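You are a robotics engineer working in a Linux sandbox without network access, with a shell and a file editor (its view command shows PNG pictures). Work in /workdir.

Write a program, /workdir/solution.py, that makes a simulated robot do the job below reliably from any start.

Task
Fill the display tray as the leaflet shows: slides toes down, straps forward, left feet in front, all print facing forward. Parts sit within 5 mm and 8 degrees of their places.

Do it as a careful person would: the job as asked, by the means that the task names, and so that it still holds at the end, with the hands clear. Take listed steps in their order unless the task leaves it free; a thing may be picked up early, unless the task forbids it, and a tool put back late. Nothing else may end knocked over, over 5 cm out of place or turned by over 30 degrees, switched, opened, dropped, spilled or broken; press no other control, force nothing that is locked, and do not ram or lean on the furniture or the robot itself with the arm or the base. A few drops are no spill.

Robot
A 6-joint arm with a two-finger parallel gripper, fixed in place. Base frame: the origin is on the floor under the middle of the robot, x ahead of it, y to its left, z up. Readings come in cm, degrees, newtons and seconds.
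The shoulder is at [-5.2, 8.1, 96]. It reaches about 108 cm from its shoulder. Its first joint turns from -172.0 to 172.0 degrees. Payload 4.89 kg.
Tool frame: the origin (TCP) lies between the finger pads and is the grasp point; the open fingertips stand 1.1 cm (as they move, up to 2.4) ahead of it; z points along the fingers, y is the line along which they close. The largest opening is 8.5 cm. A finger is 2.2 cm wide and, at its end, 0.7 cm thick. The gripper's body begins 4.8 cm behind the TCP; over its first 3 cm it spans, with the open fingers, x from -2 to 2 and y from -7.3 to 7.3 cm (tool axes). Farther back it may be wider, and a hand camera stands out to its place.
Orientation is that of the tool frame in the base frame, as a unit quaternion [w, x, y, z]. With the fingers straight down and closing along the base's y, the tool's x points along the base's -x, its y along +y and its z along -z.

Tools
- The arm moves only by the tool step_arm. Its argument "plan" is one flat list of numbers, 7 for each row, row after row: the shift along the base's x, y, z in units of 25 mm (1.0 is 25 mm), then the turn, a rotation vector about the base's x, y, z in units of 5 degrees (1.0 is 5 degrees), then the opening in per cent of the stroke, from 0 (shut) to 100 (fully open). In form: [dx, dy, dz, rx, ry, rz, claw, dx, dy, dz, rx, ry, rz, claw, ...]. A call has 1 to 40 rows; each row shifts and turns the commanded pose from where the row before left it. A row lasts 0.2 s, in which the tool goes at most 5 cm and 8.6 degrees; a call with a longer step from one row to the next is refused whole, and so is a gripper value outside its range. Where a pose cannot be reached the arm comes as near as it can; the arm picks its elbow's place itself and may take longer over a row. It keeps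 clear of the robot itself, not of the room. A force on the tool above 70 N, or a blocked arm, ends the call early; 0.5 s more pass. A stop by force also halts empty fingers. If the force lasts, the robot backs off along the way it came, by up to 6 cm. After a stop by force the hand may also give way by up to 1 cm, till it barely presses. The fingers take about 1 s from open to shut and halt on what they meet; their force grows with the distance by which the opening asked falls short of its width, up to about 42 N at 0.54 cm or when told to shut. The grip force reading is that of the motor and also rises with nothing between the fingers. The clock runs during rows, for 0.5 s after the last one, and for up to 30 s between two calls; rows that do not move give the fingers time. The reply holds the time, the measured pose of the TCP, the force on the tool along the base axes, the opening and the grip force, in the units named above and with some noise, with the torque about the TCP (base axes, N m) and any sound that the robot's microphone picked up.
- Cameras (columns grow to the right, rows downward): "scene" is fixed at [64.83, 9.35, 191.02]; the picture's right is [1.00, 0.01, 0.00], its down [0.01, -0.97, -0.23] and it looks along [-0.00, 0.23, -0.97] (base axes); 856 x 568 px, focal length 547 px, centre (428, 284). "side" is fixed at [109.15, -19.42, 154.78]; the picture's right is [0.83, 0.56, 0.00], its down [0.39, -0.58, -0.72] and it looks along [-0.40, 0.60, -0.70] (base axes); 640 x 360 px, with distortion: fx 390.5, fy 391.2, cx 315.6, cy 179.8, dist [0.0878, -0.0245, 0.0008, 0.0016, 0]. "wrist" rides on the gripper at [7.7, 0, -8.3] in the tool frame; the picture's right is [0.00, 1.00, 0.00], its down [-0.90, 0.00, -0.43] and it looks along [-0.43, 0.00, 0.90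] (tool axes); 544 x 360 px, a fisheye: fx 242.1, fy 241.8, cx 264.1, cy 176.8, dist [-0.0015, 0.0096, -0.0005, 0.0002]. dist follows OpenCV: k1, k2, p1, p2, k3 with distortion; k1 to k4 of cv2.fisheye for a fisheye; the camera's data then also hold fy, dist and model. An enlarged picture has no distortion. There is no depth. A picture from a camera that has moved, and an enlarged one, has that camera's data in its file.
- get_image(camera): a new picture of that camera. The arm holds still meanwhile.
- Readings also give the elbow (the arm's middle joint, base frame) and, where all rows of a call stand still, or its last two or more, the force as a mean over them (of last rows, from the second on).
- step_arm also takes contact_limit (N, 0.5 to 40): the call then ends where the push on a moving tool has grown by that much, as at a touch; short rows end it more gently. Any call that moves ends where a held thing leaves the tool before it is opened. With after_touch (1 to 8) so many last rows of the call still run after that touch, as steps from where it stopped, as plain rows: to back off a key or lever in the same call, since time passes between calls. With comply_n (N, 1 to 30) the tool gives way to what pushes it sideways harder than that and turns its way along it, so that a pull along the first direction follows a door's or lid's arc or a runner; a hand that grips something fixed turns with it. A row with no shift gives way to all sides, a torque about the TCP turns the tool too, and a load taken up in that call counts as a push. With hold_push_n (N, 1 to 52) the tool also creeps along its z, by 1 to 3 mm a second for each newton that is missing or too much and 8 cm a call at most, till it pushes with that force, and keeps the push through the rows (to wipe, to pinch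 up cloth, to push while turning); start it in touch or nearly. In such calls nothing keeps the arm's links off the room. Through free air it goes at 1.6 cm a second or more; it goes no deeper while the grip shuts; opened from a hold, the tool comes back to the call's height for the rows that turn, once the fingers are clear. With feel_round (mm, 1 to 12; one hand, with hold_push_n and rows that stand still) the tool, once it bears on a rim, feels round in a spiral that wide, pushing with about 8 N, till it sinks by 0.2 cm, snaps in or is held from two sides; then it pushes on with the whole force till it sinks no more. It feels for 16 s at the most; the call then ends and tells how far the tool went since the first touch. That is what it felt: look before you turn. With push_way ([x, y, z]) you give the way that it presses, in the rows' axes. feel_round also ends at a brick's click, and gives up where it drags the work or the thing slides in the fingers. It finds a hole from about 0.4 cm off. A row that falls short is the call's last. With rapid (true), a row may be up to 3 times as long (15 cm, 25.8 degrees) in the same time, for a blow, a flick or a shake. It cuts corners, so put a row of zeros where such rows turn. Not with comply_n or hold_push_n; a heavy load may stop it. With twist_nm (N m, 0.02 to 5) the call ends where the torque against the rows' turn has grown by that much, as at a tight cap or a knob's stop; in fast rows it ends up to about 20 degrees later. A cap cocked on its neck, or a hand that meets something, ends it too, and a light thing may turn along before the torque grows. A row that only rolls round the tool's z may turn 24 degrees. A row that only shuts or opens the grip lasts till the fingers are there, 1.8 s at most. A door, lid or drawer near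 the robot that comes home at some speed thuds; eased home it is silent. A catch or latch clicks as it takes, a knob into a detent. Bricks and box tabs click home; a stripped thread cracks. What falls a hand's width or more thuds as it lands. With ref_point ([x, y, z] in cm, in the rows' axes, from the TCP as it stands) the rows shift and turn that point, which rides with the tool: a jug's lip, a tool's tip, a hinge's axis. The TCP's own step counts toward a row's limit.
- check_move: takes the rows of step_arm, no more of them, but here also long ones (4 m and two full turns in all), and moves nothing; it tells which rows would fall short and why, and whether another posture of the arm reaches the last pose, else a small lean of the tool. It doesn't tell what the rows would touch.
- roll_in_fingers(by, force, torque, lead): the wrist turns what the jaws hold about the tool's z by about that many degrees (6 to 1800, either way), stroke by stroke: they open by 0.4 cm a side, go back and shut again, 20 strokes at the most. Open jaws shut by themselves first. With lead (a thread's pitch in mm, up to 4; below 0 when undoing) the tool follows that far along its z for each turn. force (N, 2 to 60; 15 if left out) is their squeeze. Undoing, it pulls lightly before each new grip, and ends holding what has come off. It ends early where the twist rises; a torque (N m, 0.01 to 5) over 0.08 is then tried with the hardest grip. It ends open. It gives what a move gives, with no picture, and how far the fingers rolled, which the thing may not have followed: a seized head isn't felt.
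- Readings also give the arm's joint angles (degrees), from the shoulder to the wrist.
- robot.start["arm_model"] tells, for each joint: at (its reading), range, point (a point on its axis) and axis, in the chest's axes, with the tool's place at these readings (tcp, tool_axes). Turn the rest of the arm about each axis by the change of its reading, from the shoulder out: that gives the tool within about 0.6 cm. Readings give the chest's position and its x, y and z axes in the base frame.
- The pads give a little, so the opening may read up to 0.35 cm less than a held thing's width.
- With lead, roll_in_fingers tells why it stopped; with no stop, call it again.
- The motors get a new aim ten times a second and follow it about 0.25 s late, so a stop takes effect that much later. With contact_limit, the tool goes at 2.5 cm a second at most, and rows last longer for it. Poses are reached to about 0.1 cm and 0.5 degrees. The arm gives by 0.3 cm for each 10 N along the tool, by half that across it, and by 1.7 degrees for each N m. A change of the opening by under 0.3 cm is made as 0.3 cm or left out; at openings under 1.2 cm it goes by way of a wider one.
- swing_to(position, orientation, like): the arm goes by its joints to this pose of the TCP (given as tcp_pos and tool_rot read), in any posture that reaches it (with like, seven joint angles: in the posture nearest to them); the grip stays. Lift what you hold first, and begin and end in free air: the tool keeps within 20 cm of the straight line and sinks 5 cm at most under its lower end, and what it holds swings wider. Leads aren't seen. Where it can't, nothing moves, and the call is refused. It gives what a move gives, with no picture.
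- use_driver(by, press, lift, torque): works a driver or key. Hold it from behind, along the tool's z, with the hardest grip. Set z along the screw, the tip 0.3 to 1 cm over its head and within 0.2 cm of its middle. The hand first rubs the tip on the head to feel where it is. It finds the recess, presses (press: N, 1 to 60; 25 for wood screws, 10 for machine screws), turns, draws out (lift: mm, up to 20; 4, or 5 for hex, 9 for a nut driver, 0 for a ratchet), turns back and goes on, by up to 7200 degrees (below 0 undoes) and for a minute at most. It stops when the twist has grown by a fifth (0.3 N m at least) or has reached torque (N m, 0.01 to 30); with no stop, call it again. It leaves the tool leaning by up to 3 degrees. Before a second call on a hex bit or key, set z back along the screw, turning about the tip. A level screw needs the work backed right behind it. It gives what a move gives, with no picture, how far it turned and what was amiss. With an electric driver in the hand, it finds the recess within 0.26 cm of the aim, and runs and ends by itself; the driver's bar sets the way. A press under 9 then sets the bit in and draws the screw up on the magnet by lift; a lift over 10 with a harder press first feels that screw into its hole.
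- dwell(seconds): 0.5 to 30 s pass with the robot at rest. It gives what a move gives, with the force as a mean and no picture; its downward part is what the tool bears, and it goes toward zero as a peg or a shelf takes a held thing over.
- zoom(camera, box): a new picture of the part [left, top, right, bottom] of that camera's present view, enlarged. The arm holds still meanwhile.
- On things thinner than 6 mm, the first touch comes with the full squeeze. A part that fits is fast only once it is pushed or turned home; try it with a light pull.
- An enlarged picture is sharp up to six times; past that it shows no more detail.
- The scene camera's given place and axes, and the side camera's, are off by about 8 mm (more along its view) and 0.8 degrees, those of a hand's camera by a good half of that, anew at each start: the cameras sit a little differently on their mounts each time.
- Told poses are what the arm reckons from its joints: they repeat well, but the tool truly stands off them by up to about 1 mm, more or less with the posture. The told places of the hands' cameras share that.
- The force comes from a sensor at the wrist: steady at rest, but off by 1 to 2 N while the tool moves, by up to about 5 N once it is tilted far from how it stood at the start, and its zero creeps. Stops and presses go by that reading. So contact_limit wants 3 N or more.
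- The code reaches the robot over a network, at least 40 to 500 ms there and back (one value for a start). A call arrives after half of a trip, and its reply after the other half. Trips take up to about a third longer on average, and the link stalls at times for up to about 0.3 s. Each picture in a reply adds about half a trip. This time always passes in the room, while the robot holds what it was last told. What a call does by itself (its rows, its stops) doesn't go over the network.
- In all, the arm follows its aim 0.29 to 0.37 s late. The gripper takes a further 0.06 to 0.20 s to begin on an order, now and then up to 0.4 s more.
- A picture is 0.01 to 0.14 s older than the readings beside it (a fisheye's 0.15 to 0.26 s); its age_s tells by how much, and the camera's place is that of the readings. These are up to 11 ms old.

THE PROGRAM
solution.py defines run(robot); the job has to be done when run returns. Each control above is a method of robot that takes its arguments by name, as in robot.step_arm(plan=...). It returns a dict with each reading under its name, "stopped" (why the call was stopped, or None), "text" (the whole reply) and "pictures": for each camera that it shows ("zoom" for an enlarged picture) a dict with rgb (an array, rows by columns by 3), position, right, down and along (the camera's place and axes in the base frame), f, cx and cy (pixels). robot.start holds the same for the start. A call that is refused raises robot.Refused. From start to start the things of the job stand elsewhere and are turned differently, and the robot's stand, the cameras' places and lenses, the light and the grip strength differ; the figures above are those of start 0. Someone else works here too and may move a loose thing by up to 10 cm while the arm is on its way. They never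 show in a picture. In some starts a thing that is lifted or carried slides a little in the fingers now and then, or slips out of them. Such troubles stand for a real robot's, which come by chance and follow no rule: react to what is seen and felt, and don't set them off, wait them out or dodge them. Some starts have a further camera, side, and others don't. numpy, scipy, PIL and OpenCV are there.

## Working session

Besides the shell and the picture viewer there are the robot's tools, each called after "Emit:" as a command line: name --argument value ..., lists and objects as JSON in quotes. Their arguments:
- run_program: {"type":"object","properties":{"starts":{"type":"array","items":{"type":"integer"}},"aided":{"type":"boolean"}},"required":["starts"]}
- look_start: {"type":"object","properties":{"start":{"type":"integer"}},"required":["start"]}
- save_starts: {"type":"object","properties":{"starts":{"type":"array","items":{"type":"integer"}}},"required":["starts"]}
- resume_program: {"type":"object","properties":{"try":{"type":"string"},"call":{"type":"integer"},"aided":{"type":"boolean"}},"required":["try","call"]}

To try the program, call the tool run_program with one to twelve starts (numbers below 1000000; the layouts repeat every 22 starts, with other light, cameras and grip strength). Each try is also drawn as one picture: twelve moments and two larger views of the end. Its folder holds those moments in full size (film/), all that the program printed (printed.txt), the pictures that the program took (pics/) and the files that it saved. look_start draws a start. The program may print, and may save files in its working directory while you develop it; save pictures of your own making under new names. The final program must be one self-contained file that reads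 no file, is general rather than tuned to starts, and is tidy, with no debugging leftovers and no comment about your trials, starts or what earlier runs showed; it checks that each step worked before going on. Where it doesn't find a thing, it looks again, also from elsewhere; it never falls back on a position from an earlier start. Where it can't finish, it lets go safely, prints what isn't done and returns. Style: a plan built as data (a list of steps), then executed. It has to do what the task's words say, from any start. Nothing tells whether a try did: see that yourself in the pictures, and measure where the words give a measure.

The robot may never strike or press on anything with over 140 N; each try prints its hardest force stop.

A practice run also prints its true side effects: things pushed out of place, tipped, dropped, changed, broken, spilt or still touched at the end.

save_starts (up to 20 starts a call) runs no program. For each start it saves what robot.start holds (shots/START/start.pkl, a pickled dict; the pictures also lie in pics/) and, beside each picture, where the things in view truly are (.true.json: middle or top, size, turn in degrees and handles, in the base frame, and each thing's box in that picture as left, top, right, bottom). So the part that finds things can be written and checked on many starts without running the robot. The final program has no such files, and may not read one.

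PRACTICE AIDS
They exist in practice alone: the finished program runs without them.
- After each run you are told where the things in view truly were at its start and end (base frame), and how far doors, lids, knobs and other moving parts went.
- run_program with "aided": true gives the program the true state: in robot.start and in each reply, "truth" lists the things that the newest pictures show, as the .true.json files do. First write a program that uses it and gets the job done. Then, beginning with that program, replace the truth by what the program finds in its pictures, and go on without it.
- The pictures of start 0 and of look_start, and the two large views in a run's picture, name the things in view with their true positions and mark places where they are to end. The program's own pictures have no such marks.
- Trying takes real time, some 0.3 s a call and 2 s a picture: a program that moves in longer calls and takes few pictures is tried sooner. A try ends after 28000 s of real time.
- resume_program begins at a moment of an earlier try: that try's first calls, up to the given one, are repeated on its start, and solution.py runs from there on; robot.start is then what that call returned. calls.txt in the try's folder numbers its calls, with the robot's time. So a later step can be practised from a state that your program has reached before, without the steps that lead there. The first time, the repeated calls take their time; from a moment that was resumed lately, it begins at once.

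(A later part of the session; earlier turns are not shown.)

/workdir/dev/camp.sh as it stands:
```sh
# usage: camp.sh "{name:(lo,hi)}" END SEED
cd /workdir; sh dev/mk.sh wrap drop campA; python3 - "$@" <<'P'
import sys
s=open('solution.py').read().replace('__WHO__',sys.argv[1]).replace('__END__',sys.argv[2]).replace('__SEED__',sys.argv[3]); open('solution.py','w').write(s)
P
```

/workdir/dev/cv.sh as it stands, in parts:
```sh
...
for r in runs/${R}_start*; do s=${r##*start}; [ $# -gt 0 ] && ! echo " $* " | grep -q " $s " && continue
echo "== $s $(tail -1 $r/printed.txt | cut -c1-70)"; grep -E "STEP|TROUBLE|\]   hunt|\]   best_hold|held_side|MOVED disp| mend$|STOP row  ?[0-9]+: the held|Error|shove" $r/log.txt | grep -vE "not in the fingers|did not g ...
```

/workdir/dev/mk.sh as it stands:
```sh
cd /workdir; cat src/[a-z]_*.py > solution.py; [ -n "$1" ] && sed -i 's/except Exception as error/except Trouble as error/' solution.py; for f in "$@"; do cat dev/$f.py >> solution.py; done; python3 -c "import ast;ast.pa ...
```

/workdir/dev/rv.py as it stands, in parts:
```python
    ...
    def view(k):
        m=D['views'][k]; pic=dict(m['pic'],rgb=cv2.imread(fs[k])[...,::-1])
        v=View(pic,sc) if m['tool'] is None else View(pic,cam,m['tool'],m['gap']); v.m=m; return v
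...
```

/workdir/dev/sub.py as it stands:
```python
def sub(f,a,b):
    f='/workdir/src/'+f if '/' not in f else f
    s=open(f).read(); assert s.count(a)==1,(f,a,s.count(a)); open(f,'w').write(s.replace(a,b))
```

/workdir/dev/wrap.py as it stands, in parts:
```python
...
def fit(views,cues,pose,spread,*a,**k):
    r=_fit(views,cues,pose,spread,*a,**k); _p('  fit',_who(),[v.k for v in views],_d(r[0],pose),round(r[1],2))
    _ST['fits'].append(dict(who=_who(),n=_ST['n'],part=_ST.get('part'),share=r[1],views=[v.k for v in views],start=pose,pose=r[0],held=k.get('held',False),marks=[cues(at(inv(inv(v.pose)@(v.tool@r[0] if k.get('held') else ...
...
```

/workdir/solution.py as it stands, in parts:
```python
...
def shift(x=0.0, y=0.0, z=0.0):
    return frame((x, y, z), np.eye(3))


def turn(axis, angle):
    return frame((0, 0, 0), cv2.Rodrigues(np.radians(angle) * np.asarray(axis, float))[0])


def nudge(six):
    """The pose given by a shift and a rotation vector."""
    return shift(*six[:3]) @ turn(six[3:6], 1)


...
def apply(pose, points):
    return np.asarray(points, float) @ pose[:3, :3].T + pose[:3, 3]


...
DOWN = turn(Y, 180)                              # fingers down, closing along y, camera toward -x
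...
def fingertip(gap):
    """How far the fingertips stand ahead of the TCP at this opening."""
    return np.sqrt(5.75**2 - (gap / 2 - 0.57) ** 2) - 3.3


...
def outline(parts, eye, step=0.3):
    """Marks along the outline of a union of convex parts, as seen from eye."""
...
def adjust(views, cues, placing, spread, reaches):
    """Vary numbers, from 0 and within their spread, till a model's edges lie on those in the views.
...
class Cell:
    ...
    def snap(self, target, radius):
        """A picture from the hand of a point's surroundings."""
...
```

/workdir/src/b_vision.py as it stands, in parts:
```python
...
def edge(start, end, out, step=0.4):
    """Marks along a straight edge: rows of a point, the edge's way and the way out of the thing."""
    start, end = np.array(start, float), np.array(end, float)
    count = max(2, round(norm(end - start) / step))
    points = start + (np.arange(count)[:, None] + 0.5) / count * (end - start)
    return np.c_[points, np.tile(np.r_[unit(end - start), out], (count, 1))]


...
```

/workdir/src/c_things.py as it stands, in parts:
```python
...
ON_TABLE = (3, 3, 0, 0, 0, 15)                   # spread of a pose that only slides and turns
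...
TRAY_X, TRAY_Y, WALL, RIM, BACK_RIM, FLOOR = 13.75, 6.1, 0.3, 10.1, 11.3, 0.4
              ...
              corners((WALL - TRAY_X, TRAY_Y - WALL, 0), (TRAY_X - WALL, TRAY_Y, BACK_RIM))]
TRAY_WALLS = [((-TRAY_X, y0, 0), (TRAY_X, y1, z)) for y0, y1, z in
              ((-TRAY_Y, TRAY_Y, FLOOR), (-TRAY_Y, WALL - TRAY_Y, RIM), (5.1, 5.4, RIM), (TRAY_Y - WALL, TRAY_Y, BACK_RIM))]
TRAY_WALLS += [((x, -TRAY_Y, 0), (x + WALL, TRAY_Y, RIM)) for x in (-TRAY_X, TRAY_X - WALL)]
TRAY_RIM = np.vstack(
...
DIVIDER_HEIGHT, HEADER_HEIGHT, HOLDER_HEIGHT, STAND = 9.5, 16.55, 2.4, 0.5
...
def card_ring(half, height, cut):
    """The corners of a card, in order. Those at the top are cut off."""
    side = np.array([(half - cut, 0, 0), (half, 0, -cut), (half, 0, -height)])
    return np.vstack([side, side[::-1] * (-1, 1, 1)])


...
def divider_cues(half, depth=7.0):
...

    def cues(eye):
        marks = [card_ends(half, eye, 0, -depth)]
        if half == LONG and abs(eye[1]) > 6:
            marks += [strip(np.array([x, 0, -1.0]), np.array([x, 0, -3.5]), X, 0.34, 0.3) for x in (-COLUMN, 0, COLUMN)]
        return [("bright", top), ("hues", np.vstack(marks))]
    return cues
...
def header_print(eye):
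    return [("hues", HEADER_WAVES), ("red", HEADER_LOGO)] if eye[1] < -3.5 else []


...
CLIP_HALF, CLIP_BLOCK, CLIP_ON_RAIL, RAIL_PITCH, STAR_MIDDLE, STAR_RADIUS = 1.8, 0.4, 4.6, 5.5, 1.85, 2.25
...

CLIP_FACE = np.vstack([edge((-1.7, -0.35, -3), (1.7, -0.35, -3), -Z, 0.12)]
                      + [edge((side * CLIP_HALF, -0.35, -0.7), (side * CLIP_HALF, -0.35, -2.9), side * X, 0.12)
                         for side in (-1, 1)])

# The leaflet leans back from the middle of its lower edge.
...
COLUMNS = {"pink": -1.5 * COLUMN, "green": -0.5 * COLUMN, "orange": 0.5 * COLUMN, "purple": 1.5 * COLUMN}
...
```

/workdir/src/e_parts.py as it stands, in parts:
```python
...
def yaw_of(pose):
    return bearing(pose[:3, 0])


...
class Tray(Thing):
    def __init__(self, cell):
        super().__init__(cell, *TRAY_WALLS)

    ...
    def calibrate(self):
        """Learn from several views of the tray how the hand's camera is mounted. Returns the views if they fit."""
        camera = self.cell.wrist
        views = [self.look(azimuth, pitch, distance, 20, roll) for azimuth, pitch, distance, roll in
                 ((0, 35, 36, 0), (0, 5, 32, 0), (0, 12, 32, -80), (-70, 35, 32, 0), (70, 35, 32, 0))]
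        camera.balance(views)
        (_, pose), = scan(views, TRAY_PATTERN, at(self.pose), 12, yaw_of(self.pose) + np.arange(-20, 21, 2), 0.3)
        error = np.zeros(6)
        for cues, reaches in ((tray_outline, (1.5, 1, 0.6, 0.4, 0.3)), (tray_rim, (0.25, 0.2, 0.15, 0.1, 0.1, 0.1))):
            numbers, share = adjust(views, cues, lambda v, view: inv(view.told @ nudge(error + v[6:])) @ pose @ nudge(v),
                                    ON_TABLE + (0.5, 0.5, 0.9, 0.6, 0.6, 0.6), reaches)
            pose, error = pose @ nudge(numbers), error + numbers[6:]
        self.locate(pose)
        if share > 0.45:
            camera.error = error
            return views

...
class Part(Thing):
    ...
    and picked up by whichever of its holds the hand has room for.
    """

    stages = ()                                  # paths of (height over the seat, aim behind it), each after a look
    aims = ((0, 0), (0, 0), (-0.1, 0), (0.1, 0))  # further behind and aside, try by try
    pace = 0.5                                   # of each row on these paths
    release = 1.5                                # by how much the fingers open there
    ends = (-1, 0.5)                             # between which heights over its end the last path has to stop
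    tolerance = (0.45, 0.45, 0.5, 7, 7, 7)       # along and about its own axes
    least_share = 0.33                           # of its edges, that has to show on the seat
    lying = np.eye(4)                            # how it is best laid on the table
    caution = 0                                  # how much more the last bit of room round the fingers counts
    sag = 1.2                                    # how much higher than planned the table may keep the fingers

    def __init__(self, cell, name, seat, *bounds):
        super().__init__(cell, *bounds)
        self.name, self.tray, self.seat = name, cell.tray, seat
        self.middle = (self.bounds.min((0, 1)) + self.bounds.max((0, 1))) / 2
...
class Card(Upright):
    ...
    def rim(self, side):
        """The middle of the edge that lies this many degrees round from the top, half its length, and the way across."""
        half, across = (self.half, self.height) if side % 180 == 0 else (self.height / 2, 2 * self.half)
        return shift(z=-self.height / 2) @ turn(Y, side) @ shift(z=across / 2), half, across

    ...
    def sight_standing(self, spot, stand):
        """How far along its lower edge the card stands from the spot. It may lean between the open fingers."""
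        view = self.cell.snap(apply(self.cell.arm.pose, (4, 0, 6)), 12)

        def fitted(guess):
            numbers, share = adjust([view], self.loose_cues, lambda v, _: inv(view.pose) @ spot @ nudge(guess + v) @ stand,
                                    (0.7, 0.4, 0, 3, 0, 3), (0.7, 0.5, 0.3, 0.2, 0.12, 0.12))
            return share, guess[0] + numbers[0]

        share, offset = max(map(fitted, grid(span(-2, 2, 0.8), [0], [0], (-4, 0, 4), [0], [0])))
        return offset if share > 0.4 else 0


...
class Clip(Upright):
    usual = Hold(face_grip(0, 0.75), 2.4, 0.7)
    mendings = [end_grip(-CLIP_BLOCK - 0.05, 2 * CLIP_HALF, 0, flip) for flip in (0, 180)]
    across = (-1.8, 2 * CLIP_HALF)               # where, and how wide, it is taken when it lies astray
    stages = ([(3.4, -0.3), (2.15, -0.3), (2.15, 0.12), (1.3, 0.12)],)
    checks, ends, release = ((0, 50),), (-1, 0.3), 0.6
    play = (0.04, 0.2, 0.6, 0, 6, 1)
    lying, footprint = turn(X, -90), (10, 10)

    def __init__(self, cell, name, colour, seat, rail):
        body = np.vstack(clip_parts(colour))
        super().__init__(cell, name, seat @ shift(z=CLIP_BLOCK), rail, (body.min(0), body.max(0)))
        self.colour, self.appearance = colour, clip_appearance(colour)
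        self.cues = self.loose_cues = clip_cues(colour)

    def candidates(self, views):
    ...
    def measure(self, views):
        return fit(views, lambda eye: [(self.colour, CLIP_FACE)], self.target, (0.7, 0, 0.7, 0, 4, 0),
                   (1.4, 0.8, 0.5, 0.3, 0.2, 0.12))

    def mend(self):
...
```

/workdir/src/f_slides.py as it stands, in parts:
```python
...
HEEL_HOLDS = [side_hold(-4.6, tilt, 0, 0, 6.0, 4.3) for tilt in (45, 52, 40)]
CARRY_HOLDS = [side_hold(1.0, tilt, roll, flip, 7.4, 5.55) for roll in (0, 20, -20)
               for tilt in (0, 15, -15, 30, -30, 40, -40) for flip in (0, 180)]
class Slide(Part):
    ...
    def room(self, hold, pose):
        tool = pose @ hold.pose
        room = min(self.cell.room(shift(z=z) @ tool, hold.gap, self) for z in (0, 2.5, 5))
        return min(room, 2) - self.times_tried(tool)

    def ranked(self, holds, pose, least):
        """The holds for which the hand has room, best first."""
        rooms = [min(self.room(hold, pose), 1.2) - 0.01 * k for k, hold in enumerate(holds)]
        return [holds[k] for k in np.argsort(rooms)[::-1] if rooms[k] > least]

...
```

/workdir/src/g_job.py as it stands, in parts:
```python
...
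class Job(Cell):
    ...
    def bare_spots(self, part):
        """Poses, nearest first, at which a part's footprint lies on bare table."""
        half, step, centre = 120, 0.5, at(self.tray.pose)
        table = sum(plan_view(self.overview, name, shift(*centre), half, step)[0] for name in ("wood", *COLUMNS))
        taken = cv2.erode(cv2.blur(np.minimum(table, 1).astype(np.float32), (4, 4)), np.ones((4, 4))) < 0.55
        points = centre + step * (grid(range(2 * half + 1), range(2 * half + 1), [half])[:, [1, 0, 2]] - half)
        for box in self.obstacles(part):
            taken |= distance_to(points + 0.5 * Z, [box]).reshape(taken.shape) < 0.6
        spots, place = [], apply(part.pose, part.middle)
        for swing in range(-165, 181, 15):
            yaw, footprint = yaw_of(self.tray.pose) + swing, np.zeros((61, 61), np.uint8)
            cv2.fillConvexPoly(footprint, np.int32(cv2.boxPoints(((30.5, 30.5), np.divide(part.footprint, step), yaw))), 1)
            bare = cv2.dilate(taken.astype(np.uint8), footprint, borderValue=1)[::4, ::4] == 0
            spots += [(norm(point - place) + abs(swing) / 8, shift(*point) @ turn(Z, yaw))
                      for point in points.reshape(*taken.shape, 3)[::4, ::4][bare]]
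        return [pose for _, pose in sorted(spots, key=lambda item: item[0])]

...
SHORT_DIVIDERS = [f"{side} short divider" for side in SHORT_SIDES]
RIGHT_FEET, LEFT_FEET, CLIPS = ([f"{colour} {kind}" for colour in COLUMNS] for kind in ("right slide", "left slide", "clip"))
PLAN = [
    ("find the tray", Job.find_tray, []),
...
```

```bash
cd /workdir; cat > /tmp/ed.py <<'P'
exec(open('/workdir/dev/sub.py').read())
sub('c_things.py','''CLIP_FACE = np.vstack([edge((-1.7, -0.35, -3), (1.7, -0.35, -3), -Z, 0.12)]
                      + [edge((side * CLIP_HALF, -0.35, -0.7), (side * CLIP_HALF, -0.35, -2.9), side * X, 0.12)
                         for side in (-1, 1)])
''','''# The edges of the gap that a seated clip makes in the blue of the wall.
CLIP_GAP = np.vstack([edge((-1.7, -0.35, -3), (1.7, -0.35, -3), Z, 0.12)]
                     + [edge((side * CLIP_HALF, -0.35, -0.7), (side * CLIP_HALF, -0.35, -2.9), -side * X, 0.12)
                        for side in (-1, 1)])
''')
sub('e_parts.py','''        return fit(views, lambda eye: [(self.colour, CLIP_FACE)], self.target, (0.7, 0, 0.7, 0, 4, 0),
                   (1.4, 0.8, 0.5, 0.3, 0.2, 0.12))
''','''        """Glare may hide the clip's own colour, so the wall's is used."""
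        rough, _ = fit(views, lambda eye: [("blue", CLIP_GAP)], self.target, (0.7, 0, 0.7, 0, 4, 0), (1.4, 0.8, 0.5))
        return fit(views, lambda eye: [("hues", CLIP_GAP)], rough, (0.3, 0, 0.3, 0, 2, 0), (0.4, 0.3, 0.2, 0.12))
''')
sub('e_parts.py','''    play = (0.04, 0.2, 0.6, 0, 6, 1)
''','''    play, tolerance = (0.04, 0.2, 0.6, 0, 6, 1), (0.45, 0.45, 0.35, 7, 7, 7)
''')
sub('e_parts.py','''    tolerance = (0.45, 0.45, 0.5, 7, 7, 7)       # along and about its own axes
''','''    tolerance = (0.45, 0.45, 0.5, 5, 4, 4)       # along and about its own axes
''') if 0 else None
P
python3 /tmp/ed.py; awk 'length>120{print FILENAME":"FNR": "$0}' src/*.py; python3 -m pyflakes --version; python3 -m pycodestyle --version
```

```text
src/c_things.py:13:               ((-TRAY_Y, TRAY_Y, FLOOR), (-TRAY_Y, WALL - TRAY_Y, RIM), (5.1, 5.4, RIM), (TRAY_Y - WALL, TRAY_Y, BACK_RIM))]
src/c_things.py:50:     strap = np.vstack([np.c_[x + half * np.cos(arc), y + lean * rise, 1.6 + (top - 1.6) * rise] for x, half, y, lean, top in
src/c_things.py:87:         word = cv2.putText(np.zeros((120, 500), np.uint8), foot.upper(), (20, 100), cv2.FONT_HERSHEY_SIMPLEX, 3, 255, 11)
src/c_things.py:124:     return lambda eye: [("hues", np.vstack([outline([body], eye, 0.4), *marks]))] + (header_print(eye) if printed else [])
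src/c_things.py:148:     return [("line", height, x0, x1, y + y0, y + y1, weight * share) for y in rows for x0, x1, y0, y1, weight in patches]
src/c_things.py:216:     pattern = [(top - 0.3, 0.2 - half, half - 0.2, -0.2, 0.2, 0.5), (top - 2.4, 0.2 - half, half - 0.2, -0.4, -0.2, 0.5),
src/c_things.py:232: LEAFLET_PATTERN = [("wood", 0, -21, 21, -2.5, -0.5, 1), ("grey", 0, -21, 21, 0.5, 2.5, 1), ("wood", 9, -20, 20, 4, 6, -1),
src/e_parts.py:28:     return shift(x, 0, -bite / 2) @ turn(Y, lean) @ turn(X, tilt) @ tip @ DOWN @ turn(Z, flip) @ shift(z=-fingertip(gap)), gap
src/e_parts.py:61:             numbers, share = adjust(views, cues, lambda v, view: inv(view.told @ nudge(error + v[6:])) @ pose @ nudge(v),
src/e_parts.py:458:         """The middle of the edge that lies this many degrees round from the top, half its length, and the way across."""
src/e_parts.py:562:             numbers, share = adjust([view], self.loose_cues, lambda v, _: inv(view.pose) @ spot @ nudge(guess + v) @ stand,
src/e_parts.py:575:         super().__init__(cell, name, seat @ shift(z=FLOOR + DIVIDER_HEIGHT), holder, card_ring(half, DIVIDER_HEIGHT, 0), slots)
src/e_parts.py:596:         """Press the lower edge across a corner of the tray's rim. That sets right a card that has turned in the fingers."""
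src/f_slides.py:63:         return 2 if self.ranked(HEEL_HOLDS, self.pose, 0.5) else min(1, max(self.room(h, self.pose) for h in CARRY_HOLDS))
src/g_job.py:79:             cv2.fillConvexPoly(footprint, np.int32(cv2.boxPoints(((30.5, 30.5), np.divide(part.footprint, step), yaw))), 1)
src/g_job.py:161: RIGHT_FEET, LEFT_FEET, CLIPS = ([f"{colour} {kind}" for colour in COLUMNS] for kind in ("right slide", "left slide", "clip"))
python3.13: No module named pyflakes
python3.13: No module named pycodestyle
```

```bash
cd /workdir; cat > /tmp/ed.py <<'P'
exec(open('/workdir/dev/sub.py').read())
sub('c_things.py','''TRAY_WALLS = [((-TRAY_X, y0, 0), (TRAY_X, y1, z)) for y0, y1, z in
              ((-TRAY_Y, TRAY_Y, FLOOR), (-TRAY_Y, WALL - TRAY_Y, RIM), (5.1, 5.4, RIM), (TRAY_Y - WALL, TRAY_Y, BACK_RIM))]
''','''TRAY_WALLS = [((-TRAY_X, -TRAY_Y, 0), (TRAY_X, TRAY_Y, FLOOR))]
TRAY_WALLS += [((-TRAY_X, y, 0), (TRAY_X, y + WALL, z))
               for y, z in ((-TRAY_Y, RIM), (5.1, RIM), (TRAY_Y - WALL, BACK_RIM))]
''')
sub('c_things.py','''rise] for x, half, y, lean, top in
                       ((0, 2.38,''','''rise]
                       for x, half, y, lean, top in ((0, 2.38,''')
sub('c_things.py','''        word = cv2.putText(np.zeros((120, 500), np.uint8), foot.upper(), (20, 100), cv2.FONT_HERSHEY_SIMPLEX, 3, 255, 11)
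''','''        word = np.zeros((120, 500), np.uint8)
        cv2.putText(word, foot.upper(), (20, 100), cv2.FONT_HERSHEY_SIMPLEX, 3, 255, 11)
''')
sub('c_things.py','''    return lambda eye: [("hues", np.vstack([outline([body], eye, 0.4), *marks]))] + (header_print(eye) if printed else [])
''','''
    def cues(eye):
        return [("hues", np.vstack([outline([body], eye, 0.4), *marks]))] + (header_print(eye) if printed else [])
    return cues
''')
sub('c_things.py','''weight * share) for y in rows for x0, x1, y0, y1, weight in patches]''','''weight * share)
            for y in rows for x0, x1, y0, y1, weight in patches]''')
sub('c_things.py','''    pattern = [(top - 0.3, 0.2 - half, half - 0.2, -0.2, 0.2, 0.5), (top - 2.4, 0.2 - half, half - 0.2, -0.4, -0.2, 0.5),
               (top - 4''','''    pattern = [(top - 0.3, 0.2 - half, half - 0.2, -0.2, 0.2, 0.5),
               (top - 2.4, 0.2 - half, half - 0.2, -0.4, -0.2, 0.5), (top - 4''')
sub('c_things.py','''2.5, 1), ("wood", 9, -20, 20, 4, 6, -1),
                   ("grey", 0, -30, -22.5, 0.5, 2.5, -0.7), ("grey", 0, -21, -17, 0.5, 2.5, 0.4),
                   ("blue"''','''2.5, 1),
                   ("grey", 0, -30, -22.5, 0.5, 2.5, -0.7), ("grey", 0, -21, -17, 0.5, 2.5, 0.4),
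                   ("wood", 9, -20, 20, 4, 6, -1), ("blue"''')
sub('e_parts.py','''    return shift(x, 0, -bite / 2) @ turn(Y, lean) @ turn(X, tilt) @ tip @ DOWN @ turn(Z, flip) @ shift(z=-fingertip(gap)), gap
''','''    tool = tip @ DOWN @ turn(Z, flip) @ shift(z=-fingertip(gap))
    return shift(x, 0, -bite / 2) @ turn(Y, lean) @ turn(X, tilt) @ tool, gap
''')
sub('e_parts.py','''        error = np.zeros(6)
        for cues, reaches in ((tray_outline, (1.5, 1, 0.6, 0.4, 0.3)), (tray_rim, (0.25, 0.2, 0.15, 0.1, 0.1, 0.1))):
            numbers, share = adjust(views, cues, lambda v, view: inv(view.told @ nudge(error + v[6:])) @ pose @ nudge(v),
                                    ON_TABLE + (0.5, 0.5, 0.9, 0.6, 0.6, 0.6), reaches)
''','''        error = np.zeros(6)

        def placing(values, view):
            return inv(view.told @ nudge(error + values[6:])) @ pose @ nudge(values)

        for cues, reaches in ((tray_outline, (1.5, 1, 0.6, 0.4, 0.3)), (tray_rim, (0.25, 0.2, 0.15, 0.1, 0.1, 0.1))):
            numbers, share = adjust(views, cues, placing, ON_TABLE + (0.5, 0.5, 0.9, 0.6, 0.6, 0.6), reaches)
''')
sub('e_parts.py','"""The middle of the edge that lies this many degrees round from the top, half its length, and the way across."""','"""The middle of the edge this many degrees round from the top, half its length, and the way across."""')
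sub('e_parts.py','''        view = self.cell.snap(apply(self.cell.arm.pose, (4, 0, 6)), 12)

        def fitted(guess):
            numbers, share = adjust([view], self.loose_cues, lambda v, _: inv(view.pose) @ spot @ nudge(guess + v) @ stand,
''','''        view = self.cell.snap(apply(self.cell.arm.pose, (4, 0, 6)), 12)
        local = inv(view.pose) @ spot

        def fitted(guess):
            numbers, share = adjust([view], self.loose_cues, lambda values, _: local @ nudge(guess + values) @ stand,
''')
sub('e_parts.py','''        super().__init__(cell, name, seat @ shift(z=FLOOR + DIVIDER_HEIGHT), holder, card_ring(half, DIVIDER_HEIGHT, 0), slots)
''','''        super().__init__(cell, name, seat @ shift(z=FLOOR + DIVIDER_HEIGHT), holder,
                         card_ring(half, DIVIDER_HEIGHT, 0), slots)
''')
sub('e_parts.py','"""Press the lower edge across a corner of the tray\'s rim. That sets right a card that has turned in the fingers."""','"""Press the lower edge onto a corner of the tray, to set right a card that has turned in the fingers."""')
sub('f_slides.py','''        return 2 if self.ranked(HEEL_HOLDS, self.pose, 0.5) else min(1, max(self.room(h, self.pose) for h in CARRY_HOLDS))
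''','''        if self.ranked(HEEL_HOLDS, self.pose, 0.5):
            return 2
        return min(1, max(self.room(hold, self.pose) for hold in CARRY_HOLDS))
''')
sub('g_job.py','''            yaw, footprint = yaw_of(self.tray.pose) + swing, np.zeros((61, 61), np.uint8)
            cv2.fillConvexPoly(footprint, np.int32(cv2.boxPoints(((30.5, 30.5), np.divide(part.footprint, step), yaw))), 1)
''','''            yaw = yaw_of(self.tray.pose) + swing
            shape = cv2.boxPoints(((30.5, 30.5), np.divide(part.footprint, step), yaw))
            footprint = cv2.fillConvexPoly(np.zeros((61, 61), np.uint8), np.int32(shape), 1)
''')
sub('g_job.py','''RIGHT_FEET, LEFT_FEET, CLIPS = ([f"{colour} {kind}" for colour in COLUMNS] for kind in ("right slide", "left slide", "clip"))
''','''RIGHT_FEET = [f"{colour} right slide" for colour in COLUMNS]
LEFT_FEET = [f"{colour} left slide" for colour in COLUMNS]
CLIPS = [f"{colour} clip" for colour in COLUMNS]
''')
P
python3 /tmp/ed.py; awk 'length>120{print FILENAME":"FNR": "$0}' src/*.py; sh dev/mk.sh; cat > dev/unused.py <<'P'
import ast,re,collections
s=open('/workdir/solution.py').read(); t=ast.parse(s)
names=[n.name for n in ast.walk(t) if isinstance(n,(ast.FunctionDef,ast.ClassDef))]
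names+=[x.id for n in ast.walk(t) if isinstance(n,ast.Assign) for g in n.targets for x in ast.walk(g) if isinstance(x,ast.Name)]
names+=[x.attr for n in ast.walk(t) if isinstance(n,ast.Assign) for g in n.targets for x in ast.walk(g) if isinstance(x,ast.Attribute)]
names+=[a.asname or a.name for n in ast.walk(t) if isinstance(n,(ast.Import,ast.ImportFrom)) for a in n.names]
print('unused',[n for n in set(names) if len(re.findall(r'\b'+n+r'\b',s))<2])
P
python3 dev/unused.py; python3 -c "import solution"; cp -r src old/src_v11; sh dev/camp.sh "{'header':(1,13),'clip':(1,13),'star':(1,13)}" 12 5; tail -5 solution.py
```

```text
unused ['run']
        _DR['did'][s.name]=_DR['did'].get(s.name,0)+1; _DR['left']=_DR['rng'].randrange(*_WHO[key]); _p('PLANNED',_DR['left'])
    _take(s)
Upright.take=_tk
PLAN=PLAN[:12]
TRIES=14
```

Emit:
run_program --starts '[150,155,156,157,158,159]' --aided true

```text
start 150: the program ran to its end; ended at 1706 s after 696 calls; force stops 0; side effects: none; picture: runs/051_start150/film.png
truly, at the start (base frame, cm): display tray middle [50.8, 57.2, 79.6], turned -44.0 degrees; long divider middle [39.5, 46.7, 79.2], turned -51.0 degrees; short divider middle [71.1, 22.1, 79.2], turned 69.0 degrees; short divider middle [74.4, 20.8, 79.2], turned 69.0 degrees; short divider middle [77.7, 19.6, 79.2], turned 69.0 degrees; pink left-foot toddler slide middle [27.2, 62.4, 76.4], turned -43.0 degrees; pink right-foot toddler slide middle [75.8, 41.6, 76.4], turned 136.0 degrees; pink size clip middle [34.0, 41.8, 77.1], turned -48.0 degrees; green left-foot toddler slide middle [54.3, 32.7, 76.4], turned -35.0 degrees; green right-foot toddler slide middle [37.3, 81.2, 76.4], turned -49.0 degrees; green size clip middle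 [26.6, 50.0, 77.1], turned -48.0 degrees; orange left-foot toddler slide middle [24.9, 88.0, 76.4], turned 133.0 degrees; orange right-foot toddler slide middle [69.4, 48.1, 76.4], turned -44.0 degrees; orange size clip middle [37.7, 37.7, 77.1], turned -48.0 degrees; purple left-foot toddler slide middle [62.6, 27.9, 76.4], turned 137.0 degrees; purple right-foot toddler slide middle [21.1, 68.6, 76.4], turned -47.0 degrees
truly, at the end (base frame, cm): display tray middle [51.1, 57.5, 79.6], turned -44.0 degrees; long divider middle [50.8, 57.3, 79.1], turned -44.0 degrees; short divider middle [45.9, 62.1, 79.1], turned 46.0 degrees; short divider middle [50.8, 57.3, 79.1], turned 46.0 degrees; short divider middle [55.6, 52.6, 79.1], turned 46.0 degrees; pink left-foot toddler slide middle [41.7, 62.5, 81.9], turned 136.0 degrees; pink right-foot toddler slide middle [45.6, 66.6, 81.9], turned 136.0 degrees; pink size clip middle [38.2, 55.9, 74.4], turned -41.0 degrees; green left-foot toddler slide middle [46.6, 57.9, 81.9], turned 136.0 degrees; green right-foot toddler slide middle [50.5, 61.7, 81.8], turned 136.0 degrees; green size clip middle [26.6, 49.9, 77.1], turned -48.0 degrees; orange left-foot toddler slide middle [51.5, 52.9, 81.8], turned 136.0 degrees; orange right-foot toddler slide middle [55.3, 57.0, 81.9], turned 136.0 degrees; orange size clip middle [37.7, 37.7, 77.1], turned -48.0 degrees; purple left-foot toddler slide middle [56.2, 48.4, 81.9], turned 136.0 degrees; purple right-foot toddler slide middle [60.2, 52.3, 81.9], turned 136.0 degrees
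Stopped (pink clip: the hand has no room to take it). Not done: size clips, header, star, look over the tray, put right what has shifted.

start 155: the program ran to its end; ended at 6007 s after 2176 calls; force stops 0; side effects: none; picture: runs/051_start155/film.png
truly, at the start (base frame, cm): display tray middle [55.4, 55.3, 79.6], turned -40.0 degrees; long divider middle [47.4, 47.1, 79.2], turned -42.0 degrees; short divider middle [80.2, 26.5, 79.2], turned 35.0 degrees; short divider middle [82.3, 23.7, 79.2], turned 35.0 degrees; short divider middle [84.3, 20.8, 79.2], turned 35.0 degrees; pink left-foot toddler slide middle [31.5, 58.6, 76.4], turned -42.0 degrees; pink right-foot toddler slide middle [80.7, 39.0, 76.4], turned 141.0 degrees; pink size clip middle [42.2, 41.6, 77.1], turned -49.0 degrees; green left-foot toddler slide middle [61.4, 31.1, 76.4], turned -44.0 degrees; green right-foot toddler slide middle [52.2, 84.3, 76.4], turned -37.0 degrees; green size clip middle [34.9, 49.9, 77.1], turned -49.0 degrees; orange left-foot toddler slide middle [32.7, 84.6, 76.4], turned 123.0 degrees; orange right-foot toddler slide middle [74.2, 44.5, 76.4], turned -43.0 degrees; orange size clip middle [45.8, 37.5, 77.1], turned -49.0 degrees; purple left-foot toddler slide middle [68.6, 26.2, 76.4], turned 136.0 degrees; purple right-foot toddler slide middle [25.0, 66.2, 76.4], turned -47.0 degrees
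truly, at the end (base frame, cm): display tray middle [56.4, 56.3, 79.6], turned -44.0 degrees; long divider middle [56.2, 56.1, 79.1], turned -44.0 degrees; short divider middle [51.2, 60.8, 79.1], turned 46.0 degrees; short divider middle [56.1, 56.1, 79.1], turned 46.0 degrees; short divider middle [61.1, 51.4, 79.1], turned 46.0 degrees; pink left-foot toddler slide middle [47.0, 61.4, 81.9], turned 136.0 degrees; pink right-foot toddler slide middle [50.9, 65.2, 81.9], turned 136.0 degrees; pink size clip middle [45.0, 59.0, 83.0], turned -44.0 degrees; green left-foot toddler slide middle [51.9, 56.7, 81.9], turned 136.0 degrees; green right-foot toddler slide middle [55.9, 60.5, 81.9], turned 136.0 degrees; green size clip middle [34.4, 70.4, 74.4], turned -44.0 degrees; orange left-foot toddler slide middle [56.8, 51.9, 81.9], turned 136.0 degrees; orange right-foot toddler slide middle [60.6, 55.9, 81.9], turned 136.0 degrees; orange size clip middle [45.7, 37.4, 77.1], turned -49.0 degrees; purple left-foot toddler slide middle [61.7, 47.3, 81.9], turned 136.0 degrees; purple right-foot toddler slide middle [65.7, 51.1, 81.9], turned 136.0 degrees
Stopped (green clip: it does not sit well). Not done: size clips, header, star, look over the tray, put right what has shifted.

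start 156: the program ran to its end; ended at 1953 s after 788 calls; force stops 0; side effects: none; picture: runs/051_start156/film.png
truly, at the start (base frame, cm): display tray middle [46.4, 65.9, 79.6], turned -40.0 degrees; long divider middle [37.1, 57.6, 79.2], turned -46.0 degrees; short divider middle [76.1, 38.2, 79.2], turned 53.0 degrees; short divider middle [78.9, 36.1, 79.2], turned 53.0 degrees; short divider middle [81.6, 33.9, 79.2], turned 53.0 degrees; pink left-foot toddler slide middle [22.1, 71.9, 76.4], turned -50.0 degrees; pink right-foot toddler slide middle [74.2, 49.4, 76.4], turned 127.0 degrees; pink size clip middle [31.6, 53.2, 77.1], turned -50.0 degrees; green left-foot toddler slide middle [51.3, 44.0, 76.4], turned -44.0 degrees; green right-foot toddler slide middle [32.2, 88.7, 76.4], turned -67.0 degrees; green size clip middle [24.5, 61.7, 77.1], turned -50.0 degrees; orange left-foot toddler slide middle [19.0, 96.3, 76.4], turned 113.0 degrees; orange right-foot toddler slide middle [64.5, 56.7, 76.4], turned -42.0 degrees; orange size clip middle [35.2, 49.0, 77.1], turned -50.0 degrees; purple left-foot toddler slide middle [60.9, 36.9, 76.4], turned 128.0 degrees; purple right-foot toddler slide middle [16.3, 78.4, 76.4], turned -45.0 degrees
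truly, at the end (base frame, cm): display tray middle [46.7, 66.1, 79.6], turned -42.0 degrees; long divider middle [46.5, 65.9, 79.1], turned -42.0 degrees; short divider middle [41.4, 70.5, 79.1], turned 48.0 degrees; short divider middle [46.4, 65.9, 79.1], turned 48.0 degrees; short divider middle [51.5, 61.4, 79.1], turned 49.0 degrees; pink left-foot toddler slide middle [37.1, 70.8, 81.9], turned 138.0 degrees; pink right-foot toddler slide middle [41.0, 74.8, 81.8], turned 138.0 degrees; pink size clip middle [35.2, 68.4, 83.0], turned -42.0 degrees; green left-foot toddler slide middle [42.3, 66.2, 81.9], turned 138.0 degrees; green right-foot toddler slide middle [46.0, 70.3, 81.9], turned 138.0 degrees; green size clip middle [40.8, 62.0, 75.8], turned 8.0 degrees; orange left-foot toddler slide middle [47.2, 61.7, 81.8], turned 138.0 degrees; orange right-foot toddler slide middle [51.0, 65.8, 81.9], turned 138.0 degrees; orange size clip middle [35.2, 49.1, 77.1], turned -50.0 degrees; purple left-foot toddler slide middle [52.1, 57.2, 81.8], turned 137.0 degrees; purple right-foot toddler slide middle [56.1, 61.3, 81.9], turned 138.0 degrees
Stopped (green clip: the hand has no room to take it). Not done: size clips, header, star, look over the tray, put right what has shifted.

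start 157: the program ran to its end; ended at 1651 s after 703 calls; force stops 0; side effects: none; picture: runs/051_start157/film.png
truly, at the start (base frame, cm): display tray middle [54.1, 61.0, 79.6], turned -47.0 degrees; long divider middle [45.0, 48.5, 79.2], turned -49.0 degrees; short divider middle [74.8, 23.1, 79.2], turned 26.0 degrees; short divider middle [76.4, 19.9, 79.2], turned 26.0 degrees; short divider middle [77.9, 16.8, 79.2], turned 26.0 degrees; pink left-foot toddler slide middle [30.9, 66.0, 76.4], turned -46.0 degrees; pink right-foot toddler slide middle [81.0, 38.6, 76.4], turned 127.0 degrees; pink size clip middle [38.4, 45.3, 77.1], turned -48.0 degrees; green left-foot toddler slide middle [59.3, 36.4, 76.4], turned -49.0 degrees; green right-foot toddler slide middle [44.1, 89.2, 76.4], turned -42.0 degrees; green size clip middle [31.1, 53.5, 77.1], turned -48.0 degrees; orange left-foot toddler slide middle [23.6, 86.8, 76.4], turned 160.0 degrees; orange right-foot toddler slide middle [72.6, 48.6, 76.4], turned -54.0 degrees; orange size clip middle [42.1, 41.1, 77.1], turned -48.0 degrees; purple left-foot toddler slide middle [65.1, 26.7, 76.4], turned 124.0 degrees; purple right-foot toddler slide middle [27.8, 75.3, 76.4], turned -39.0 degrees
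truly, at the end (base frame, cm): display tray middle [54.2, 61.2, 79.6], turned -47.0 degrees; long divider middle [53.9, 61.1, 79.1], turned -47.0 degrees; short divider middle [49.3, 66.0, 79.1], turned 43.0 degrees; short divider middle [53.9, 61.0, 79.1], turned 42.0 degrees; short divider middle [58.5, 56.1, 79.1], turned 43.0 degrees; pink left-foot toddler slide middle [44.8, 66.5, 81.8], turned 133.0 degrees; pink right-foot toddler slide middle [49.1, 70.4, 81.8], turned 133.0 degrees; pink size clip middle [44.1, 56.9, 74.4], turned -101.0 degrees; green left-foot toddler slide middle [49.7, 61.9, 81.9], turned 133.0 degrees; green right-foot toddler slide middle [53.9, 65.2, 81.8], turned 133.0 degrees; green size clip middle [31.0, 53.3, 77.1], turned -48.0 degrees; orange left-foot toddler slide middle [54.3, 56.7, 81.8], turned 133.0 degrees; orange right-foot toddler slide middle [58.3, 60.7, 81.9], turned 133.0 degrees; orange size clip middle [42.0, 41.1, 77.1], turned -48.0 degrees; purple left-foot toddler slide middle [58.9, 51.7, 81.9], turned 133.0 degrees; purple right-foot toddler slide middle [63.3, 55.4, 81.9], turned 133.0 degrees
Stopped (pink clip: the hand has no room to take it). Not done: size clips, header, star, look over the tray, put right what has shifted.

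start 158: the program ran to its end; ended at 2784 s after 1057 calls; force stops 0; side effects: none; picture: runs/051_start158/film.png
truly, at the start (base frame, cm): display tray middle [46.2, 66.6, 79.6], turned -45.0 degrees; long divider middle [40.5, 58.8, 79.2], turned -45.0 degrees; short divider middle [73.5, 39.1, 79.2], turned 25.0 degrees; short divider middle [75.0, 35.9, 79.2], turned 25.0 degrees; short divider middle [76.4, 32.7, 79.2], turned 25.0 degrees; pink left-foot toddler slide middle [25.2, 72.9, 76.4], turned -39.0 degrees; pink right-foot toddler slide middle [69.6, 48.4, 76.4], turned 126.0 degrees; pink size clip middle [34.6, 54.2, 77.1], turned -43.0 degrees; green left-foot toddler slide middle [49.6, 41.3, 76.4], turned -46.0 degrees; green right-foot toddler slide middle [33.1, 93.3, 76.4], turned -49.0 degrees; green size clip middle [26.5, 61.7, 77.1], turned -43.0 degrees; orange left-foot toddler slide middle [17.4, 95.4, 76.4], turned 131.0 degrees; orange right-foot toddler slide middle [63.1, 55.9, 76.4], turned -48.0 degrees; orange size clip middle [38.6, 50.5, 77.1], turned -43.0 degrees; purple left-foot toddler slide middle [56.2, 35.7, 76.4], turned 142.0 degrees; purple right-foot toddler slide middle [18.1, 79.3, 76.4], turned -53.0 degrees
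truly, at the end (base frame, cm): display tray middle [46.7, 67.1, 79.6], turned -46.0 degrees; long divider middle [46.4, 67.0, 79.1], turned -46.0 degrees; short divider middle [41.7, 71.8, 79.1], turned 44.0 degrees; short divider middle [46.4, 67.0, 79.1], turned 44.0 degrees; short divider middle [51.1, 62.1, 79.1], turned 44.0 degrees; pink left-foot toddler slide middle [37.5, 72.3, 81.8], turned 134.0 degrees; pink right-foot toddler slide middle [41.5, 76.1, 81.8], turned 134.0 degrees; pink size clip middle [35.3, 70.2, 83.0], turned -46.0 degrees; green left-foot toddler slide middle [42.2, 67.6, 81.9], turned 134.0 degrees; green right-foot toddler slide middle [46.1, 71.5, 81.9], turned 134.0 degrees; green size clip middle [67.0, 51.4, 74.4], turned 135.0 degrees; orange left-foot toddler slide middle [46.7, 62.7, 81.8], turned 134.0 degrees; orange right-foot toddler slide middle [51.0, 66.6, 81.9], turned 134.0 degrees; orange size clip middle [38.5, 50.4, 77.1], turned -43.0 degrees; purple left-foot toddler slide middle [51.8, 57.8, 81.9], turned 134.0 degrees; purple right-foot toddler slide middle [55.6, 61.7, 81.9], turned 133.0 degrees
Stopped (green clip: there is no room to lay it down). Not done: size clips, header, star, look over the tray, put right what has shifted.

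start 159: the program ran to its end; ended at 1144 s after 494 calls; force stops 0; side effects: none; picture: runs/051_start159/film.png
truly, at the start (base frame, cm): display tray middle [47.7, 54.5, 79.6], turned -47.0 degrees; long divider middle [39.9, 46.5, 79.2], turned -51.0 degrees; short divider middle [74.1, 25.0, 79.2], turned 18.0 degrees; short divider middle [75.2, 21.7, 79.2], turned 18.0 degrees; short divider middle [76.3, 18.4, 79.2], turned 18.0 degrees; pink left-foot toddler slide middle [26.1, 60.7, 76.4], turned -44.0 degrees; pink right-foot toddler slide middle [73.4, 37.7, 76.4], turned 134.0 degrees; pink size clip middle [35.5, 41.6, 77.1], turned -44.0 degrees; green left-foot toddler slide middle [54.4, 31.8, 76.4], turned -49.0 degrees; green right-foot toddler slide middle [38.6, 80.9, 76.4], turned -36.0 degrees; green size clip middle [27.6, 49.3, 77.1], turned -44.0 degrees; orange left-foot toddler slide middle [17.6, 78.5, 76.4], turned 139.0 degrees; orange right-foot toddler slide middle [65.9, 44.0, 76.4], turned -48.0 degrees; orange size clip middle [39.4, 37.8, 77.1], turned -44.0 degrees; purple left-foot toddler slide middle [60.8, 25.2, 76.4], turned 140.0 degrees; purple right-foot toddler slide middle [18.6, 64.5, 76.4], turned -47.0 degrees
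truly, at the end (base frame, cm): display tray middle [48.8, 55.7, 79.6], turned -49.0 degrees; long divider middle [48.6, 55.4, 79.1], turned -49.0 degrees; short divider middle [44.0, 60.6, 79.1], turned 41.0 degrees; short divider middle [48.6, 55.5, 79.1], turned 41.0 degrees; short divider middle [53.1, 50.3, 79.1], turned 41.0 degrees; pink left-foot toddler slide middle [39.9, 61.4, 81.9], turned 132.0 degrees; pink right-foot toddler slide middle [44.1, 65.0, 81.9], turned 132.0 degrees; pink size clip middle [38.5, 79.4, 74.4], turned -49.0 degrees; green left-foot toddler slide middle [44.4, 56.3, 81.9], turned 131.0 degrees; green right-foot toddler slide middle [48.5, 60.0, 81.9], turned 131.0 degrees; green size clip middle [27.7, 49.5, 77.1], turned -45.0 degrees; orange left-foot toddler slide middle [48.8, 51.3, 81.9], turned 131.0 degrees; orange right-foot toddler slide middle [53.1, 54.8, 81.9], turned 131.0 degrees; orange size clip middle [39.5, 37.9, 77.1], turned -45.0 degrees; purple left-foot toddler slide middle [53.3, 46.2, 81.9], turned 131.0 degrees; purple right-foot toddler slide middle [57.4, 49.9, 81.9], turned 131.0 degrees
Stopped (pink clip: there is no room to lay it down). Not done: size clips, header, star, look over the tray, put right what has shifted.
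```

```bash
cd /workdir; for r in runs/0{16,17,18,21,22,25,32,46,48,50}_start*; do awk -v r=$r '/STEP/{p=$4" "$5" "$6; n++} /STOP row.*held thing/{print "DROP",p,n} /SLIP/{print "SLIP",p,n}' $r/log.txt 2>/dev/null| sort -u | sed "s|^|${r#runs/} |"; done | awk '{k=$2" "($0~/slide/?"slide":$0~/divider/?"divider":$0~/clip/?"clip":$3); c[k]++; L[k]=L[k]" "$1":"$NF} END{for(k in c) print k,c[k],L[k]}' | sed 's/_start/s/g' | cut -c1-420;  ls -d runs/0{16,17,18,21,22,25,32,46,48,50}_start* | wc -l; for s in 150 155 156 157 158 159; do echo "== $s"; awk '/STEP pink clip/{p=1} p' runs/051_start$s/log.txt | grep -E "STEP|INJECT|TROUBLE|\]   hunt|best_hold  |\]   rest|Error" | grep -vE "not in the fingers|did not get through" | sed -E 's/[a-z_]+<[a-z_]+//; s/ [0-9]+s\]//; s/ world \[[^]]*\]//; s/TROUBLE \(.(.*).,\)/!\1/; s/ +/ /g; s/best_hold cost/BH/' | awk '!/no room to take/||!s++' | head -9 | cut -c1-120; done
```

```text
DROP slide 13  016s15:9 022s101:8 022s9:12 025s107:11 025s112:12 025s15:10 032s119:12 046s117:7 046s137:6 046s138:10 048s122:7 050s145:7 050s147:8
DROP star 2  022s102:18 025s107:18
DROP clip 1  046s139:15
SLIP divider 9  017s4:3 017s9:1 022s15:2 046s115:1 046s142:1 048s138:1 050s147:1 050s148:3 050s149:3
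DROP header 1  048s138:17
DROP divider 9  016s7:1 017s9:1 018s13:4 022s4:1 032s115:3 032s117:1 032s122:4 046s142:2 048s142:2
SLIP slide 51  017s8:12 022s101:8 022s101:9 022s101:10 022s101:6 022s102:6 022s102:12 022s102:9 022s103:7 022s4:9 022s4:5 022s4:12 022s4:8 022s4:11 022s4:6 025s101:10 025s102:9 025s102:5 025s107:11 025s107:6 025s7:10 032s112:12 032s112:9 032s112:7 032s112:6 032s115:6 032s119:12 032s120:12 032s120:7 046s117:5 046s120:7 046s137:7 046s139:5 046s140:10 046s140:5 046s140:9 046s140:7 046s140:6 046s142:11 048s115:5 048s138:
79
== 150
[364 STEP pink clip
[381 INJECT pink clip at [ -1.54 -23.15 7.61]
[406 hunt at [ -8.1 -10.3 0.4] tilt 90 true 90 err [-0.12 -0.03 -0.01]
[406 !the hand has no room to take it 
[430 hunt at [ -8.1 -10.3 0.4] tilt 89 true 90 err [-0.13 -0.03 -0. ]
[454 hunt at [ -8.1 -10.3 0.4] tilt 90 true 90 err [-0.1 -0.02 -0.01]
[478 hunt at [ -8.1 -10.2 0.4] tilt 90 true 90 err [-0.11 -0.03 0. ]
[502 hunt at [ -8.1 -10.2 0.4] tilt 90 true 90 err [-0.11 -0.01 0. ]
[526 hunt at [ -8.1 -10.3 0.4] tilt 90 true 90 err [-0.11 -0.02 -0.01]
== 155
[388 STEP pink clip
[398 INJECT pink clip at [ -1.46 -19.24 4.6 ]
[418 INJECT pink clip at [ -1.53 -19.3 7.63]
[441 INJECT pink clip at [-10.19 -6.27 13.96]
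[467 hunt at [-10. -6.6 1.5] tilt 4 true 5 err [-0.07 -0.04 0.01]
[496 hunt at [-9.7 -8.3 0.4] tilt 92 true 90 err [ 0.05 -0.01 -0.07]
[501 rest [-21.5 -14.1 0.6] z [ 0.38 -0.19 -0.91]
[523 hunt at [-21.7 -14. 1.5] tilt 180 true 180 err [ 0.02 -0.05 0.04]
[528 rest [-22.7 -11.5 1.5] z [0.95 0.31 0. ]
== 156
[379 STEP pink clip
[395 INJECT pink clip at [-10.25 -6.23 13.84]
[421 hunt at [-10.3 -8.2 0.4] tilt 92 true 90 err [-0.04 0.03 0.03]
[425 !the fingers met something on their way to it 
[449 hunt at [-10.3 -8.4 0.4] tilt 92 true 90 err [-0. 0. 0.05]
[454 rest [-22.6 -11.6 2.9] z [-0.41 0.08 0.91]
[476 hunt at [-22.2 -11.5 0.4] tilt 90 true 90 err [-0.05 -0.02 0.01]
[494 STEP green clip
[505 INJECT green clip at [-13.52 -17.87 7.61]
== 157
[382 STEP pink clip
[392 INJECT pink clip at [ 0.95 -22.45 4.6 ]
[412 INJECT pink clip at [ 0.88 -22.49 7.58]
[437 hunt at [ -3.8 -10.2 0.4] tilt 90 true 90 err [-0.07 -0. -0.05]
[437 !the hand has no room to take it 
[461 hunt at [ -3.8 -10.3 0.4] tilt 90 true 90 err [-0.06 -0.04 -0.04]
[485 hunt at [ -3.8 -10.3 0.4] tilt 90 true 90 err [-0.06 -0.02 -0.05]
[509 hunt at [ -3.8 -10.3 0.4] tilt 90 true 90 err [-0.06 -0.04 -0.04]
[533 hunt at [ -3.7 -10.4 0.4] tilt 90 true 90 err [-0.07 -0.03 -0.04]
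== 158
[386 STEP pink clip
[397 INJECT pink clip at [ 0.76 -17.63 7.56]
[417 INJECT pink clip at [ 1.58 -17.63 7.64]
[442 hunt at [ 1.3 -17.6 3.1] tilt 0 true 0 err [-0.01 -0.06 0.05]
[442 !the hand has no room to take it 
[461 INJECT pink clip at [ 1.25 -17.66 7.56]
[486 hunt at [-14.4 -15.8 0.4] tilt 89 true 90 err [-0.02 0.01 -0.08]
[491 rest [-22.5 -12.9 0.3] z [0.71 0.7 0. ]
[514 hunt at [-22.4 -14.4 0.4] tilt 89 true 90 err [-0.04 -0.04 0.07]
== 159
[384 STEP pink clip
[395 INJECT pink clip at [ 1.5 -18.39 7.67]
[415 INJECT pink clip at [ 1.43 -18.37 7.61]
[440 hunt at [-3.6 -6.5 1.5] tilt 179 true 180 err [0.05 0.02 0.04]
[445 !there is no room to lay it down 
[449 !there is no room to lay it down 
[453 !there is no room to lay it down 
[457 !there is no room to lay it down 
[461 !there is no room to lay it down 
```

```bash
cd /workdir; ls; wc -l src/*.py; cat dev/mk.sh; ls runs | tail -20
```

```text
dev
old
pics
runs
shots
solution.py
src
start0
v
   254 src/a_core.py
   362 src/b_vision.py
   250 src/c_things.py
   142 src/d_cell.py
   852 src/e_parts.py
   163 src/f_slides.py
   188 src/g_job.py
  2211 total
cd /workdir; cat src/[a-z]_*.py > solution.py; [ -n "$1" ] && sed -i 's/except Exception as error/except Trouble as error/' solution.py; for f in "$@"; do cat dev/$f.py >> solution.py; done; python3 -c "import ast;ast.parse(open('solution.py').read())"
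048_start138
048_start139
048_start142
049_start138
050_start143
050_start144
050_start145
050_start146
050_start147
050_start148
050_start149
050_start150
050_start151
050_start154
051_start150
051_start155
051_start156
051_start157
051_start158
051_start159
```

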